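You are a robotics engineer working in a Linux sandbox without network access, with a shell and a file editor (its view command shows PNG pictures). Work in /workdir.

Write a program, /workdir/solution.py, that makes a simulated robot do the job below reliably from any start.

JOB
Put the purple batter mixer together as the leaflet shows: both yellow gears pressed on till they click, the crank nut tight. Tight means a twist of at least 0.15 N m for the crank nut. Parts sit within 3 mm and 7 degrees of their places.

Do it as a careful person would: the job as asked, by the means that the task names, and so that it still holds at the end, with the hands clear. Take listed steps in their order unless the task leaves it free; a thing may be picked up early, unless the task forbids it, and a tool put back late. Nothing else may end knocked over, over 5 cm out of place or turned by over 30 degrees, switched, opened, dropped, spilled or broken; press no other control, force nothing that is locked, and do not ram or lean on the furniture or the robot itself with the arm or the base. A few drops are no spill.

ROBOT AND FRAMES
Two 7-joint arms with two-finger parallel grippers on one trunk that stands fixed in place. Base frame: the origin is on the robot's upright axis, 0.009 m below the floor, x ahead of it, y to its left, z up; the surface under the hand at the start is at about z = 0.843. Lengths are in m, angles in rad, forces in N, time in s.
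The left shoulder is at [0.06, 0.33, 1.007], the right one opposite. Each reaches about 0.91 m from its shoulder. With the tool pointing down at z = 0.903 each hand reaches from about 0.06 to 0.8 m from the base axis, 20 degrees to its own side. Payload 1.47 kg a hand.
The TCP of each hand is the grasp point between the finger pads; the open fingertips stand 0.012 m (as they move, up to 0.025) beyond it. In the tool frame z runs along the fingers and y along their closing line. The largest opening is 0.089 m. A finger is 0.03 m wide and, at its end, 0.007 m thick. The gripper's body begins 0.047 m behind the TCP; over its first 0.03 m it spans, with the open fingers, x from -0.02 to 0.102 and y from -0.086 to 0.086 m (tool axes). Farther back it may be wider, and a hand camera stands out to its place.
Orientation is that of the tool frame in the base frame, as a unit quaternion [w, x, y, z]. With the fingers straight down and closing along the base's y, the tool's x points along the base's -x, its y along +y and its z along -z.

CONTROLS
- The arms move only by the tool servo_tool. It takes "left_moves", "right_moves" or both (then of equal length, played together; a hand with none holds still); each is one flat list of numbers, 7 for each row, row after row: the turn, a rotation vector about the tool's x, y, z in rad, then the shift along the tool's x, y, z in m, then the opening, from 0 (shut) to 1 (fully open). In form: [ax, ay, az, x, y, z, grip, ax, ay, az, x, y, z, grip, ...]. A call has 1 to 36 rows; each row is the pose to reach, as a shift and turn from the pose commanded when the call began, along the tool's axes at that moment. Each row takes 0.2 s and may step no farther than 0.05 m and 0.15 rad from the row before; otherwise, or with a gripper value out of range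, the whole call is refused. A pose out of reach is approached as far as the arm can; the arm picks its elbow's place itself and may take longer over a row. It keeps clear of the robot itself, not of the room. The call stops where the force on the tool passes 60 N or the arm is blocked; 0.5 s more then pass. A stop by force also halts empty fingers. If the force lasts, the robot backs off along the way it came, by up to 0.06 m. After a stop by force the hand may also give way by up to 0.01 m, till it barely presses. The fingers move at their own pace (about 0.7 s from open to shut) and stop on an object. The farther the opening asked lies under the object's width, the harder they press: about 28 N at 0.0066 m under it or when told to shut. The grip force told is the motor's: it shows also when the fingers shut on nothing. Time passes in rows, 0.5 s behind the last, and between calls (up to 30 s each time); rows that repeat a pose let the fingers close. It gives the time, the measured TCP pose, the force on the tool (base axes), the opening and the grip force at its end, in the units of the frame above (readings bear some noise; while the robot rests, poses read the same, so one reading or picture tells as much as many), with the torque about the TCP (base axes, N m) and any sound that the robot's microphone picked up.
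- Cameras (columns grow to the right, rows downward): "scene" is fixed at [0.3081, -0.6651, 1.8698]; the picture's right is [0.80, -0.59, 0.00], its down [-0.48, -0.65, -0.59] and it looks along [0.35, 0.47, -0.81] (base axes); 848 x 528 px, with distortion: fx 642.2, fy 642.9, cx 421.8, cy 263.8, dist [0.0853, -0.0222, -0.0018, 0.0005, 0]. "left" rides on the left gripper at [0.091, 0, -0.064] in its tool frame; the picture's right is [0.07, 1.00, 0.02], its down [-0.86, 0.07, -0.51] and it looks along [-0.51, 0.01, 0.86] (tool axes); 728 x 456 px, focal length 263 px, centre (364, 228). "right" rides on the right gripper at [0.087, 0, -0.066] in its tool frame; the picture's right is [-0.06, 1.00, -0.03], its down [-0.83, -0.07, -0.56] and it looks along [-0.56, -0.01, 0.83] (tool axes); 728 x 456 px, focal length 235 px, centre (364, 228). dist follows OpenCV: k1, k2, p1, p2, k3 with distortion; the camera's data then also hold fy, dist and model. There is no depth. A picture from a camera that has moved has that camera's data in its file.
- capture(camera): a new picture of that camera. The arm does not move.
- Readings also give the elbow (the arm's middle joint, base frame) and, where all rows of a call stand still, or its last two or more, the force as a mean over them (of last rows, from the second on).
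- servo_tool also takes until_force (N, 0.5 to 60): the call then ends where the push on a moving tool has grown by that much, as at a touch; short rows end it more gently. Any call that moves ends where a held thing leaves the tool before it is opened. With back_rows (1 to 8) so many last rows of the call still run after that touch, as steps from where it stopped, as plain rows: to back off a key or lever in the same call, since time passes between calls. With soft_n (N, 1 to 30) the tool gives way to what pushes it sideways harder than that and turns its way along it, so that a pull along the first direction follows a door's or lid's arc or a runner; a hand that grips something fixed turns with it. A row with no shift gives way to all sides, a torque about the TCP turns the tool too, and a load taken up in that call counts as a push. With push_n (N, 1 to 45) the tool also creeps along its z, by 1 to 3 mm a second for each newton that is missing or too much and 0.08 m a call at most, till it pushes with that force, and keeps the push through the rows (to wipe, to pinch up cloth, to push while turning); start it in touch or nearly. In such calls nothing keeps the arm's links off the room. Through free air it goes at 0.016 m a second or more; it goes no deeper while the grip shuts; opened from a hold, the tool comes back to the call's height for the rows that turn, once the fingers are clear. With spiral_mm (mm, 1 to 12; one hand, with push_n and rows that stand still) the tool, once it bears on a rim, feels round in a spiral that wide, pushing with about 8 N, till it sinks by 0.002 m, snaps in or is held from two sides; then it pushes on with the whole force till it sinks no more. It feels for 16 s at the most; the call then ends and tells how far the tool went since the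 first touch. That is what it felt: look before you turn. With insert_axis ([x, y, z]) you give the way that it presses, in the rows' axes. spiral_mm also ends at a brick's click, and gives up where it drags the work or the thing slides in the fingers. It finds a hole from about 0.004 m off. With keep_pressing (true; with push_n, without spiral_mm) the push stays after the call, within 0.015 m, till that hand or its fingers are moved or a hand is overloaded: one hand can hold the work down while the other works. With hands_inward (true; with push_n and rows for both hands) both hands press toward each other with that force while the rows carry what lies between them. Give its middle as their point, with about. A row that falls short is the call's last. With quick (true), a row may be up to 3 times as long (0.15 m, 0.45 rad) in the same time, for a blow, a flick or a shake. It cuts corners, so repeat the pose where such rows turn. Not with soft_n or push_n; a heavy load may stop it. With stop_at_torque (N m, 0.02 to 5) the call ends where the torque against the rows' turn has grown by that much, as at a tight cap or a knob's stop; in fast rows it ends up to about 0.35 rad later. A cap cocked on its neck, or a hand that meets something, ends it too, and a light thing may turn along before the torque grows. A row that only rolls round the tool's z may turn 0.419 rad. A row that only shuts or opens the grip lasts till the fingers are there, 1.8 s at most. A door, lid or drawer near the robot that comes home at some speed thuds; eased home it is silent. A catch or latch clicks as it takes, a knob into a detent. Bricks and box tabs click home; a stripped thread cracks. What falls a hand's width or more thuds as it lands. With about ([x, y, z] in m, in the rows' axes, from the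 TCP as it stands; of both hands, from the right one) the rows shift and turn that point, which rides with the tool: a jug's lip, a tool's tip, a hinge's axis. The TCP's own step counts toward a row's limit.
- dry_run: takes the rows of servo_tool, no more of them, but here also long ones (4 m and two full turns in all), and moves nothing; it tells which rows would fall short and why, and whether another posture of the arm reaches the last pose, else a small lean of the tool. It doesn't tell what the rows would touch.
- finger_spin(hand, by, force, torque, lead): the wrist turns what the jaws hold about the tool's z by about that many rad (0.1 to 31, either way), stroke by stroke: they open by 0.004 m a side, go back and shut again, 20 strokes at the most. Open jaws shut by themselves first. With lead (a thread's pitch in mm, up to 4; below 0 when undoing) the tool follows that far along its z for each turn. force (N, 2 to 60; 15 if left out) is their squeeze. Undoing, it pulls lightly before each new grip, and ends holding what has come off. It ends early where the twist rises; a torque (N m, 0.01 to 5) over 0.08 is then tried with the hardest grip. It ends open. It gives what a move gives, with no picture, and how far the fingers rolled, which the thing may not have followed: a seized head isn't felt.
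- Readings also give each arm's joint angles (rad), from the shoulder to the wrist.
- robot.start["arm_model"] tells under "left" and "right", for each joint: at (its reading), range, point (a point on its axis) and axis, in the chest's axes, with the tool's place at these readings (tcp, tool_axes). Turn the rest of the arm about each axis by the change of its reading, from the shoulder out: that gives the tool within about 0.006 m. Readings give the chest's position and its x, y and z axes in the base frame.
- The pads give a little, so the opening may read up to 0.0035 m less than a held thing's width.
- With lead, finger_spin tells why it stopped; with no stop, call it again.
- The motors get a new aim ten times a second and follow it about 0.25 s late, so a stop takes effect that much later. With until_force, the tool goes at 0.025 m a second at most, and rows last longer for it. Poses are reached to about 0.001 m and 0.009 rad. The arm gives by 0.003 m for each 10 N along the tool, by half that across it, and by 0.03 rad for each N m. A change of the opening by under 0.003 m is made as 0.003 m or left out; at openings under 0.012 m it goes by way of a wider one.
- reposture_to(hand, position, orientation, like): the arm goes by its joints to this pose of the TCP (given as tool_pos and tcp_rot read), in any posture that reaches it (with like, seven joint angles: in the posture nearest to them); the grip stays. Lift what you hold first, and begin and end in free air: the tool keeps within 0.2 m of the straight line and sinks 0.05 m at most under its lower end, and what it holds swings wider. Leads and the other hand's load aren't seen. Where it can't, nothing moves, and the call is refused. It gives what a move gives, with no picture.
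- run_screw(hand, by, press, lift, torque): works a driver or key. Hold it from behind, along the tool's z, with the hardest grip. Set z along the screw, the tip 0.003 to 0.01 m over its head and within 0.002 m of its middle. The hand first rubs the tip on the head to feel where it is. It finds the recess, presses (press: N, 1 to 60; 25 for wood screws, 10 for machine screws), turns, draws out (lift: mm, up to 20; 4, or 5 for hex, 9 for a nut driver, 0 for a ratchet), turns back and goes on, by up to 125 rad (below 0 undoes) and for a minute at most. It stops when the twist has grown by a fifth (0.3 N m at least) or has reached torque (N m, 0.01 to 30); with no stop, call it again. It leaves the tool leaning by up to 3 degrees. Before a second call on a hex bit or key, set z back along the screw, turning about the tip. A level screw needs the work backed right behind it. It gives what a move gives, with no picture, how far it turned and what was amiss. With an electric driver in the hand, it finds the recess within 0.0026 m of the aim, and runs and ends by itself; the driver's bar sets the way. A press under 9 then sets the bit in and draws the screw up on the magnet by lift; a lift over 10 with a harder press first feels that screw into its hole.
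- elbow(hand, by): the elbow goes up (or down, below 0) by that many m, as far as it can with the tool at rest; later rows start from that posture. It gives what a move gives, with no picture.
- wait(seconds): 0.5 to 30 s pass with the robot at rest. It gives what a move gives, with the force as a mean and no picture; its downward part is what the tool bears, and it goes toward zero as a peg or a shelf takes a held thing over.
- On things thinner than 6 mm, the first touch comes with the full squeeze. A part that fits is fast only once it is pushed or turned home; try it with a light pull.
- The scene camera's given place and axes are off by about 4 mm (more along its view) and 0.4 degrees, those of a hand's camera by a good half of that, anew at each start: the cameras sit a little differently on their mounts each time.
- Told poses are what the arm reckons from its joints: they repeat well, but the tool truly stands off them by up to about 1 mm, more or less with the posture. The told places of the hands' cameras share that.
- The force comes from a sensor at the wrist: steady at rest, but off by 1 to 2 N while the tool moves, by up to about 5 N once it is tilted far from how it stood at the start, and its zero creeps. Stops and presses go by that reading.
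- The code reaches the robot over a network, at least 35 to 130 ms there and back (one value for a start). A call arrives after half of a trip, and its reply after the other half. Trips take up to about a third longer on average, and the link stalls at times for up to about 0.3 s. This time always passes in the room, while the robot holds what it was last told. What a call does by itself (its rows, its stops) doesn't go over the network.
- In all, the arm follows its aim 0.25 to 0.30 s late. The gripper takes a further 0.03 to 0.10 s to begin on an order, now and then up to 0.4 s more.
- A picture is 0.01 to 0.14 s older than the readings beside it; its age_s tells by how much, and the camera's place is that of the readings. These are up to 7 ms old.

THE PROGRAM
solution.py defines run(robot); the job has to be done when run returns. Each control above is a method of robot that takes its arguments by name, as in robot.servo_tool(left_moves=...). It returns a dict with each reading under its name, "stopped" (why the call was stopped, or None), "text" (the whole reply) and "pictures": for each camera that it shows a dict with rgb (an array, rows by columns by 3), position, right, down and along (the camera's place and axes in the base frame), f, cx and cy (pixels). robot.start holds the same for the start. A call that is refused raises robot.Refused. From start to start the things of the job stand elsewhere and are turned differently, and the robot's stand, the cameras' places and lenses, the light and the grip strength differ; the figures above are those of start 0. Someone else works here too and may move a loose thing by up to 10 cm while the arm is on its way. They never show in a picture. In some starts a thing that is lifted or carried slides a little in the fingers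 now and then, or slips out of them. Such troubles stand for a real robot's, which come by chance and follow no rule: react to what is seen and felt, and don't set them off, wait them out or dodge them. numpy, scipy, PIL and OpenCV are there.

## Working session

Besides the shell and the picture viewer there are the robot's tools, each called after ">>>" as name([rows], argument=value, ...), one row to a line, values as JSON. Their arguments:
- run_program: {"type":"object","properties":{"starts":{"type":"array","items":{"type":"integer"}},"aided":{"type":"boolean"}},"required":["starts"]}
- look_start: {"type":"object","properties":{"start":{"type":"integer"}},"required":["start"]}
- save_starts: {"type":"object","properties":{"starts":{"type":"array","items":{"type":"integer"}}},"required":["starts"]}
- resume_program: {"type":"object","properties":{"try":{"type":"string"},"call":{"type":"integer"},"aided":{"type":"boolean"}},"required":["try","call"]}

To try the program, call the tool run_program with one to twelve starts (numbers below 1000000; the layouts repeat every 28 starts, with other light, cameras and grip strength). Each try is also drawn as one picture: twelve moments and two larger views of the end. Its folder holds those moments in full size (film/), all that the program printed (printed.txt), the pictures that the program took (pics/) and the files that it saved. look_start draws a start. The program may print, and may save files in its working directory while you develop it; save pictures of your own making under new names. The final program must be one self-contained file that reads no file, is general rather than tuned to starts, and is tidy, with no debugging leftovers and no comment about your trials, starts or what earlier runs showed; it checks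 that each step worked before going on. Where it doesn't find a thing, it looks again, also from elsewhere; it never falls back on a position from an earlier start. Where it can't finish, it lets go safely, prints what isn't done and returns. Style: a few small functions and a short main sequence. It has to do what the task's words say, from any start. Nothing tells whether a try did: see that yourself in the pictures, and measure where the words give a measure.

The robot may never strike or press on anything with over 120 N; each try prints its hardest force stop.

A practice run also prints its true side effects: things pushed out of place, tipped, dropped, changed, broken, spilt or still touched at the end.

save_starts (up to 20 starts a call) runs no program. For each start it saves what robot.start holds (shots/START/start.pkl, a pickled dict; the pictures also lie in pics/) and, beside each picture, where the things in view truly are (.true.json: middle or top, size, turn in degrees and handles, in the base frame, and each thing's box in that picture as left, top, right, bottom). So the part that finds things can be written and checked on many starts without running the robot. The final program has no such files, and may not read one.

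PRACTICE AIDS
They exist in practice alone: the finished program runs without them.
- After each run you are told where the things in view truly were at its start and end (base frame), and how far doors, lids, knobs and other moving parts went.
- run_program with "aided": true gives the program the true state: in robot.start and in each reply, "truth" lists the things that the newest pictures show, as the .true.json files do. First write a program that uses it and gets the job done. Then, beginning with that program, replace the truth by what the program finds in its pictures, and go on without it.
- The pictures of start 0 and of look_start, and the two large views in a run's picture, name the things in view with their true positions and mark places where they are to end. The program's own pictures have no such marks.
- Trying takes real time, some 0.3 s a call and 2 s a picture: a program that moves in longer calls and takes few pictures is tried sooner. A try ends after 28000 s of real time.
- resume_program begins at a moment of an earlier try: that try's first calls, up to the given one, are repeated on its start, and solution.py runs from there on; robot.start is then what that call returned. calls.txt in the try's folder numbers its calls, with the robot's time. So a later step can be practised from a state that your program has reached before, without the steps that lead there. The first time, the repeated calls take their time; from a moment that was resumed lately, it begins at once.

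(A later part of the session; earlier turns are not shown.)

```bash
cd /workdir && wc -l src/*.py && diff -r src src_033 | head -80
```

```text
   54 src/00_head.py
   51 src/05_edges.py
   60 src/06_shapes.py
   75 src/10_view.py
  146 src/20_match.py
  119 src/30_find.py
   66 src/35_room.py
  192 src/40_hand.py
   60 src/50_plan.py
   42 src/55_steps.py
  286 src/60_bench.py
  285 src/70_work.py
 1436 total
diff -r src/06_shapes.py src_033/06_shapes.py
39c39
<            LIGHT, (0, 0, 13, 70), (0.35, 0.7), np.pi, (7.5, (30,) * 16), ((7.5, 0, 50),))
---
>            LIGHT, (0, 0, 13, 70), (), np.pi, (7.5, (30,) * 16))
diff -r src/30_find.py src_033/30_find.py
58,61c58,59
<         tilted = body.tilt > 0
<         wide = span(0.04, 0.004 * (1 + tilted))
<         disc = search(body.showing(DISC), views, grid(wide, wide, span(0.04 * tilted, 0.01), 0, 0, span(3 * tilted, 0.5)), 0.008)
<         body = refine(disc, views, (0.01, 0.01, 0.003 + lean / 10, 2 * lean, 2 * lean), reach=8)._replace(kind=LID)
---
>         disc = search(body.showing(DISC), views, grid(span(0.04, 0.004), span(0.04, 0.004)), 0.008)
>         body = body._replace(pos=refine(disc, views, (0.01, 0.01, 0.003), reach=8).pos)
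diff -r src/70_work.py src_033/70_work.py
197c197
<     seat, push, snug, sunk, firm = hand.pos[2] - gap, step.force, False, False, 0
---
>     seat, push, snug, sunk = hand.pos[2] - gap, step.force, False, False
204c204
<         arc[:, 2], before, pace = hand.aim[2], at, 10 if gap > 0.002 else 4
---
>         arc[:, 2], before, twist, pace = hand.aim[2], at, hand.twist, 10 if gap > 0.002 else 4
213d212
<         firm += snug and not sunk and hand.twist > TIGHT
216c215
<         elif snug and (firm >= 5 or hand.twist > 1.35 * TIGHT):
---
>         elif snug and (min(twist, hand.twist) > TIGHT or hand.twist > 1.35 * TIGHT):
```

```bash
cd /workdir && ls runs | tail -12 && for r in runs/034_*; do echo == $r; cat $r/printed.txt | cut -c1-200 | tail -40; done
```

```text
032_start9
033_start13
033_start17
033_start18
033_start19
033_start22
033_start23
033_start26
033_start27
034_start21
034_start23
034_start26
== runs/034_start21
Looking again, since it was dropped for practice.
Looking again, since it was dropped for practice.
Looking again, since the lid isn't to be seen.
Looking again, since the lid isn't to be seen.
Looking again, since the lid isn't to be seen.
Looking again, since the lid isn't to be seen.
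Looking again, since the lid isn't to be seen.
Not fitted: lid, small gear, small gear, drive gear, crank, crank nut
== runs/034_start23
Looking again, since the fingers didn't get the lid.
Looking again, since it was dropped for practice.
Looking again, since it was dropped for practice.
Looking again, since the lid isn't to be seen.
Looking again, since the fingers didn't get the lid.
Looking again, since the fingers didn't get the lid.
Looking again, since the fingers didn't get the lid.
Not fitted: lid, small gear, small gear, drive gear, crank, crank nut
== runs/034_start26
Looking again, since it was dropped for practice.
Looking again, since it was dropped for practice.
Looking again, since the fingers didn't get the lid.
Looking again, since the fingers didn't get the lid.
Looking again, since the lid isn't to be seen.
Looking again, since the lid isn't where it was.
Looking again, since the fingers didn't get the lid.
Not fitted: lid, small gear, small gear, drive gear, crank, crank nut
```

```bash
cd /workdir && cat src/00_head.py src/05_edges.py src/06_shapes.py src/10_view.py src/20_match.py
```

```text
"""Assembles the batter mixer as its leaflet shows: beaters, lid, small gears, drive gear, crank, nut."""
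import contextlib
import copy
import functools
import itertools
import re
from typing import NamedTuple

import cv2
import numpy as np
from scipy import ndimage
from scipy.spatial.transform import Rotation

UP = np.array([0.0, 0.0, 1.0])
RANDOM = np.random.default_rng(0)
MOUNT_DOUBT = (0.002, 0.002, 0.004, 0.004, 0.004, 0.004)      # of a camera's told place (m) and axes (rad)
BOWL_DOUBT = (0.01, 0.01, 0.01, 0, 0, 0.1, 0.03, 0.05)        # of the bowl's place, turn and scale
GRIP_DOUBT = (0.0002, 0.001, 0.001, 0.001, 0.003, 0.03)       # of a held part's place and turn in the fingers


class Trouble(Exception):
    """Something didn't go as it should."""


def unit(v):
    return v / (np.linalg.norm(v, axis=-1, keepdims=True) + 1e-12)


def dot(a, b):
    return (a * b).sum(-1, keepdims=True)


def wrap(angle, period=2 * np.pi):
    return (angle + period / 2) % period - period / 2


def heading(v):
    return np.arctan2(v[..., 1], v[..., 0])


def turned(yaw, tilt=0.0):
    return Rotation.from_euler("ZX", (yaw, tilt)).as_matrix()


def span(half, step):
    return np.arange(-round(half / step), round(half / step) + 1) * step


def box(*ranges):
    return np.array(list(itertools.product(*ranges)), float)


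def lattice(low, high, step):
    return np.stack(np.meshgrid(*map(np.arange, low, high, np.broadcast_to(step, 3)), indexing="ij"), -1)


# ---------------------------------------------------------------- outlines, in mm at a bowl of 150 x 95 mm
# An edge is a point, a direction, a radius (for the side of a cylinder), the change of Lab colour from its outside
# to its inside, and the face that it borders: the top, the bottom or none.

ANY, LIGHT, DARK = (0, 0, 0), (1, 0, 0), (-1, 0, 0)
PURPLE, GREEN, YELLOW = (-0.3, 0.85, -0.5), (-0.3, -0.8, 0.6), (0.3, 0, 1)


def ring(radius, z, sense=ANY, count=24, x=0):
    a = np.arange(count) * 2 * np.pi / count
    return np.array([[x + radius * c, radius * s, z, -s, c, 0, 0, *sense, 1] for c, s in zip(np.cos(a), np.sin(a))])


def line(a, b, sense=ANY, count=6, radius=0):
    way = np.subtract(b, a)
    return np.array([[*(a + way * (k + 0.5) / count), *unit(way), radius, *sense, radius == 0] for k in range(count)])


def square(half, z, sense=ANY, count=5):
    corners = [(-half, -half, z), (half, -half, z), (half, half, z), (-half, half, z)]
    return np.vstack([line(corners[k - 1], corners[k], sense, count) for k in range(4)])


def wire(radius, corners, sense=ANY, count=2):
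    pairs = [*itertools.pairwise(corners), *itertools.pairwise(corners[::-1])]
    return np.vstack([line(a, b, sense, count, radius) for a, b in pairs])


def rod(radius, z0, z1, sense=ANY, count=6, x=0):
    return wire(radius, [(x, 0, z0), (x, 0, z1)], sense, count)


def around(count, edges):
    turns = (turned(2 * np.pi * k / count).T for k in range(count))
    return np.vstack([np.c_[edges[:, :3] @ turn, edges[:, 3:6] @ turn, edges[:, 6:]] for turn in turns])


def teeth(count, root, tip, z, sense):
    flanks = line((root, -1.7, z), (tip, -0.7, z), sense, 2), line((tip, 0.7, z), (root, 1.7, z), sense, 2)
    return around(count, np.vstack(flanks))


def under(edges):
    """The same edges as those of a bottom face."""
    return edges * (1, 1, 1, -1, -1, -1, 1, 1, 1, 1, -1)


def shifted(edges, x, z):
    return edges + np.r_[x, 0, z, np.zeros(8)]


SOCKET_Z, RIM_Z, LID_Z, BOSS_Z, POST_Z = 25.2, 95, 88.7, 15.5, 70
SIDES = (34.5, -34.5)
BEATER_SLOPE = 0.195        # of its shaft, when it lies on two wires and its top end
RIM = ring(75, RIM_Z, PURPLE, 48)
SOCKETS = np.vstack([ring(8, SOCKET_Z, LIGHT, 20, x) for x in SIDES])
DISC = ring(76.5, 13.5, LIGHT, 60)
HOLES = np.vstack([ring(3.2, BOSS_Z, DARK, 12, x) for x in SIDES])
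BOSSES = np.vstack([ring(10.25, BOSS_Z, LIGHT, 20, x) for x in SIDES])
POST = rod(3.75, 42, 66, ANY, 8)
COLLAR = np.vstack([rod(6, 66, 81, LIGHT, 10), ring(6, 82, LIGHT, 24), under(ring(6, 65, LIGHT, 24))])
HUB = np.vstack([ring(3, 20, DARK, 16), ring(7.8, 20, YELLOW, 20)])


class Kind(NamedTuple):
    name: str
    edges: np.ndarray       # what the cameras see of it
    bulk: np.ndarray        # what must not be run into
    colour: tuple = ANY     # its telling patch of colour,
    mark: tuple = ()        # with that patch's place and radius
    falls: tuple = ()       # the tilts at which it rests, other than upright
    period: float = 0       # the turn after which it fits again; 0 if it is round
    grip: tuple = ()        # its width between the pads, and the fingertips' height at even turns round it
    fallen_grips: tuple = ()    # such widths, and x and z of the pads' middle, for when it lies; the surest first


BOWL = Kind("bowl", np.vstack([RIM, ring(72, RIM_Z, DARK, 60), SOCKETS]),
            np.vstack([ring(74, RIM_Z, count=90), ring(66, 10), SOCKETS]))
BEATER = Kind("beater",
              np.vstack([rod(2.9, 2, 22), rod(2.9, 30, 60, count=4), rod(2.9, 85, 116), COLLAR,
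                         ring(2.5, 118, count=12), under(ring(2.5, 0, count=12)),
                         around(4, wire(1.2, [(5, 0, 25.5), (17, 0, 27), (20.5, 0, 33), (20.5, 0, 47), (8, 0, 61.5)]))]),
              np.vstack([line((0, 0, -3), (0, 0, 121), count=20), *(ring(25 - z / 5.5, z, count=12) for z in (27, 38, 49))]),
              LIGHT, (0, 0, 73.5, 7), (1.3, 1.45, 1.6, 1.77), 0, (12, (69,) * 16), ((12, 0, 78), (6, 0, 106), (32, 0, 40)))
LID = Kind("lid", np.vstack([DISC, HOLES, BOSSES, POST]),
           np.vstack([DISC, ring(70, 0, count=40), ring(35, BOSS_Z), ring(4, POST_Z, count=6)]
                     + [line((-22, y, 40), (22, y, 40)) for y in (-58, 58)]),
           LIGHT, (0, 0, 13, 70), (0.35, 0.7), np.pi, (7.5, (30,) * 16), ((7.5, 0, 50),))
GEAR = Kind("small gear",
            np.vstack([HUB, teeth(10, 9.5, 13, 5, YELLOW), rod(7.8, 10, 20, YELLOW, 4), under(ring(3, 0, DARK, 16)),
                       under(teeth(10, 9.5, 13, 0, YELLOW))]),
            np.vstack([ring(13.3, 0, count=12), ring(13.3, 8, count=12), ring(7.8, 20, count=8)]),
            YELLOW, (0, 0, 9, 10), (1.6, 2.0, np.pi), 0, (15.6, (10,) * 16), ((25, 0, 14),))
DRIVE = Kind("drive gear",
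             np.vstack([square(4.15, 40, DARK, 8), teeth(20, 21, 24.5, 8, GREEN), under(teeth(20, 21, 24.5, 0, GREEN)),
                        rod(13.5, 10, 24, GREEN, 4), rod(8, 26, 40, GREEN, 4), under(ring(4.15, 0, DARK, 32))]),
             np.vstack([ring(24.8, 0), ring(24.8, 8), ring(13.5, 24, count=12), square(7.4, 40, count=2)]),
             GREEN, (0, 0, 10, 20), (2.05, np.pi), np.pi / 2, (14.8, (26.5,) * 4), ((49, 0, 14),))
CRANK = Kind("crank",
             np.vstack([square(7.75, 16, DARK, 7), square(12.45, 16), line((16, -7, 6), (44, -7, 6)),
                        line((44, 7, 6), (16, 7, 6)), rod(9.2, 12, 32, PURPLE, x=56), ring(9, 34, PURPLE, 16, 56)]),
             np.vstack([square(12.5, 0, count=3), square(12.5, 16, count=3), line((12, 0, 0), (67, 0, 0)),
                        ring(9.2, 36, count=8, x=56)]),
             PURPLE, (56, 0, 22, 10), (1.6, -1.6), np.pi, (25, (3, 8) * 2), ((18.5, 56, 27),))
NUT = Kind("crank nut",
           np.vstack([ring(4.05, 16, DARK, 16), ring(5.6, 16, YELLOW, 20), ring(13, 15, PURPLE, 30),
                      rod(13, 1, 15, PURPLE, 4), under(ring(13, 1, PURPLE, 30))]),
           np.vstack([ring(13, 0, count=12), ring(13, 16, count=12)]),
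           PURPLE, (0, 0, 8, 12), (np.pi / 2,), 0, (25.5, (6,) * 16), ((25.5, 0, 14),))


# ---------------------------------------------------------------- pictures

def sample(image, pixels):
    """Bilinear values of an image at an array of pixels; zero outside it."""
    flat = pixels.reshape(-1, 2).astype(np.float32)
    rows = np.resize(flat, (len(flat) // 200 + 1, 200, 2))
    values = cv2.remap(image, rows, None, cv2.INTER_LINEAR)
    return values.reshape(-1, *image.shape[2:])[:len(flat)].reshape(pixels.shape[:-1] + image.shape[2:])


class View:
    """A picture, balanced so that the table is mid grey, with its camera and that camera's mounting error."""

    def __init__(self, picture, error, table, hidden=()):
        self.data, self.error = picture, error
        rgb = picture["rgb"].astype(np.float32)
        self.open = np.ones(rgb.shape[:2], np.uint8)
        self.open = self.hiding(*map(self.project, hidden)).open
        pixels = self.project(lattice((0.33, -0.4, table), (0.8, 0.4, table + 0.001), 0.01))
        shown = sample(rgb, pixels)[sample(self.open, pixels) > 0]
        grey = shown[np.ptp(shown, axis=1) < 0.3 * shown.mean(1)]
        rgb *= 0.45 / (np.median(grey, axis=0) if len(grey) > 50 else np.median(rgb[self.open > 0]))
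        self.lab = cv2.cvtColor(cv2.GaussianBlur(np.minimum(rgb, 1), (0, 0), 0.7), cv2.COLOR_RGB2Lab)

    def hiding(self, *shapes):
        """The same view, but for what lies within each of these sets of pixels."""
        view = copy.copy(self)
        for pixels in shapes:
            view.open = cv2.fillConvexPoly(view.open.copy(), cv2.convexHull(pixels.astype(np.int32)), 0)
        return view

    def frame(self):
        told = np.array([self.data[k] for k in ("right", "down", "along")])
        return self.data["position"] + self.error[:3] @ told, cv2.Rodrigues(self.error[3:])[0] @ told

    def project(self, points):
        centre, frame = self.frame()
        d, local = self.data, (points - centre) @ frame.T
        depth = np.maximum(local[..., 2], 0.004)
        x, y = np.clip(local[..., 0] / depth, -30, 30), np.clip(local[..., 1] / depth, -30, 30)
        if "dist" in d:
            k1, k2, p1, p2, k3 = d["dist"]
            r = np.minimum(x * x + y * y, 1.5)
            gain = 1 + r * (k1 + r * (k2 + r * k3)) + 2 * (p1 * y + p2 * x)
            x, y = x * gain + p2 * r, y * gain + p1 * r
        return np.stack([d["cx"] - 0.5 + d["f"] * x, d["cy"] - 0.5 + d.get("fy", d["f"]) * y], -1)

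    def shows(self, point):
        return sample(self.open, self.project(point[None]))[0] > 0

    def pixels(self, length, point):
        """How many pixels a length at this point covers."""
        return length * self.data["f"] / np.linalg.norm(point - self.data["position"])

    def tinted(self, colour, size=0):
        """Where the picture shows a colour; LIGHT means lighter than what lies within `size` pixels."""
        light, a, b = cv2.split(self.lab)
        if colour == LIGHT:
            ground = cv2.morphologyEx(light, cv2.MORPH_OPEN, np.ones((int(size) + 3,) * 2))
            ground = np.maximum(ground, np.float32(np.interp(size, (60, 150), (38, 54))))
            return cv2.dilate(np.clip((light - ground) / 16, 0, 1) * (np.hypot(a, b) < 14), None)
        masks = {PURPLE: (a > 11) & (b < -0.25 * a) & (b > -1.2 * a), GREEN: (a < -11) & (b > 4),
                 YELLOW: (b > 20) & (b > 0.6 * light) & (a < 0.3 * b)}
        return masks[colour].astype(np.float32)

    def busy(self):
        """Where the picture shows something other than bare table."""
        light, a, b = cv2.split(cv2.GaussianBlur(self.lab, (0, 0), 1.0))
        detail = np.abs(light - cv2.GaussianBlur(light, (0, 0), 3))
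        odd = (detail > 0.4 + 3 * np.median(detail)) | (np.hypot(a, b) > 11) | (abs(light - 50) > 22)
        labels = ndimage.label(cv2.morphologyEx(odd.astype(np.uint8), cv2.MORPH_CLOSE, np.ones((21, 21))) == 0)[0]
        return ((labels == 0) | (np.bincount(labels.ravel())[labels] < labels.size / 20)).astype(np.float32)


# ---------------------------------------------------------------- matching outlines to pictures

class Body(NamedTuple):
    """A part in the room: its foot point, its axes, and its scale across and along its own axis."""
    kind: Kind
    pos: np.ndarray
    axes: np.ndarray
    scale: np.ndarray

    def at(self, x=0.0, y=0.0, z=0.0):
        return self.pos + self.axes @ (self.scale[[0, 0, 1]] * (x, y, z))

    def points(self, edges):
        return self.pos[..., None, :] + edges[:, :3] * self.scale[[0, 0, 1]] @ np.swapaxes(self.axes, -1, -2)

    def moved(self, change, basis=np.eye(3)):
        """Shifted (3), turned (3) and rescaled (2) by `change`; a list of changes gives as many bodies in one."""
        change = np.asarray(change, float)
        turn = Rotation.from_rotvec(change[..., 3:6] @ basis.T).as_matrix()
        gain = 1 + change[6:8] if change.shape == (8,) else 1
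        pos = self.mark + turn @ (self.pos - self.mark) + change[..., :3] @ basis.T
        return Body(self.kind, pos, turn @ self.axes, self.scale * gain)

    def covers(self, points, margin=0.0):
        """For the bowl: whether the points lie in it or over it."""
        return np.linalg.norm(points[..., :2] - self.pos[:2], axis=-1) < 75 * self.scale[0] + margin

    def showing(self, *edges):
        return self._replace(kind=self.kind._replace(edges=np.vstack(edges)))

    @property
    def mark(self):
        return self.at(*self.kind.mark[:3])

    @property
    def bulk(self):
        return self.points(self.kind.bulk)

    @property
    def yaw(self):
        return heading(self.axes[:, 0])

    @property
    def tilt(self):
        return np.arccos(np.clip(self.axes[2, 2], -1, 1))

    @property
    def toppled(self):
        """Whether it has to be stood up before it can be fitted."""
        return self.tilt > 0.6 and self.kind is not BEATER


def outline(body, view):
    """Pixels of the body's edges in a view, and the picture's inward normals there; zero where an edge is hidden."""
    edges, points = body.kind.edges, body.points(body.kind.edges)
    along, sight = edges[:, 3:6] @ np.swapaxes(body.axes, -1, -2), view.frame()[0] - points
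    points = points + unit(np.cross(along, sight)) * edges[:, 6:7] * body.scale[0]
    face = edges[:, 10:] * body.axes[..., None, :, 2]
    flank_shows = ((np.cross(along, face) * sight).sum(-1) > 0) & (edges[:, 7] > -1)
    sign = np.where((face * sight).sum(-1) >= 0, 1.0, -1.0 * flank_shows)
    pixels = view.project(points)
    tangent = unit(view.project(points + 1e-4 * along) - pixels)
    return pixels, tangent[..., ::-1] * (1, -1) * (sign * sample(view.open, pixels))[..., None]


def contrast(body, view, pixels, normals, gap):
    """The step in colour across the outline, counted in the sense that each edge should have."""
    step = sample(view.lab, pixels + gap * normals) - sample(view.lab, pixels - gap * normals)
    sense = body.kind.edges[:, 7:10]
    return np.where(sense.any(1), (step * sense).sum(-1), np.maximum(np.linalg.norm(step, axis=-1) - 2, 0))


def search(body, views, changes, gap=0.001, basis=np.eye(3)):
    """The one of the changed bodies whose outline the views show best."""
    scores = []
    for chunk in np.array_split(changes, len(changes) * len(body.kind.edges) // 100000 + 1):
        bodies, score = body.moved(chunk, basis), np.zeros(len(chunk))
        for view in views:
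            strength = contrast(body, view, *outline(bodies, view), max(1.3, view.pixels(gap, body.mark)))
            score += np.maximum(np.tanh(strength / 12), -0.2).sum(1)
        scores.append(score)
    return body.moved(changes[np.concatenate(scores).argmax()], basis)


def grid(*ranges):
    """All combinations of up to six ranges (shifts, then turns) as changes for `search`."""
    ranges += (0,) * (6 - len(ranges))
    return np.stack(np.meshgrid(*ranges), -1).reshape(-1, 6).astype(float)


def nearest_edges(body, view, reach):
    """Per outline point: its pixel, its normal, the way along the normal to the picture's edge, and a weight."""
    pixels, normals = outline(body, view)
    steps = np.arange(-reach, reach + 0.1, 0.5)
    profile = contrast(body, view, pixels + steps[:, None, None] * normals, normals, 1.0)
    left, mid, right = profile[:-2], profile[1:-1], profile[2:]
    peaks = np.tanh(mid / 12) * ((mid > left) & (mid >= right) & (mid > 2.5))
    best = (peaks * (1 - 0.5 * (steps[1:-1, None] / reach) ** 2)).argmax(0), np.arange(len(pixels))
    way = steps[1:-1][best[0]] + 0.25 * (right - left)[best] / np.maximum((2 * mid - left - right)[best], 1e-6)
    return pixels, normals, np.clip(way, -reach, reach), peaks[best]


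def refine(body, views, freedom, reach=4, basis=np.eye(3), cameras=()):
    """Least-squares fit of the outline to the views; `freedom` is the doubt in the body's shift, turn and scale.

    The mounting errors listed in `cameras` are fitted along with it, in place."""
    doubt = np.r_[freedom, np.zeros(8 - len(freedom)), np.tile(MOUNT_DOUBT, len(cameras))]
    free, start = np.flatnonzero(doubt), [error.copy() for error in cameras]

    def apply(x):
        for k, error in enumerate(cameras):
            error[:] = start[k] + (x * doubt)[8 + 6 * k:14 + 6 * k]
        return body.moved((x * doubt)[:8], basis)

    x = np.zeros(len(doubt))
    for band in (reach, reach, (reach + 2) // 2, 2, 2):
        found = [nearest_edges(apply(x), view, band) for view in views]
        pixels, normals, way, weight = (np.concatenate(part) for part in zip(*found))
        nudged = (apply(x + 1e-3 * np.eye(len(x))[k]) for k in free)
        slope = np.array([((np.concatenate([outline(b, v)[0] for v in views]) - pixels) * normals).sum(1) / 1e-3
                          for b in nudged])
        step = np.zeros(len(free))
        for width in band * np.array([1, 0.5, 0.25, 0.25]):
            trust = slope * weight / (1 + ((way - step @ slope) / width) ** 2) ** 2
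            step = np.linalg.solve(trust @ slope.T + np.eye(len(free)), trust @ way - x[free])
        x[free] += step
    return apply(x)


def support(body, views):
    """The share of the body's outline that the views show."""
    hits = total = 0
    for view in views:
        _, normals, way, weight = nearest_edges(body, view, 2)
        hits += (np.minimum(2 * weight, 1) * (abs(way) < 1.2)).sum()
        total += normals.any(1).sum()
    return hits / max(total, len(body.kind.edges) / 2)


def track(body, views):
    """The body fitted anew where it has moved by a few mm at most."""
    near, lean = span(0.006, 0.0015), 0.1 * (body.tilt > 0.2)
    body = search(body, views, grid(near, near, span(0.003, 0.003), 0, 0, span(0.18, 0.06)), 0.0015)
    return refine(body, views, (0.003, 0.003, 0.002, lean, lean, 0.05), reach=5)
```

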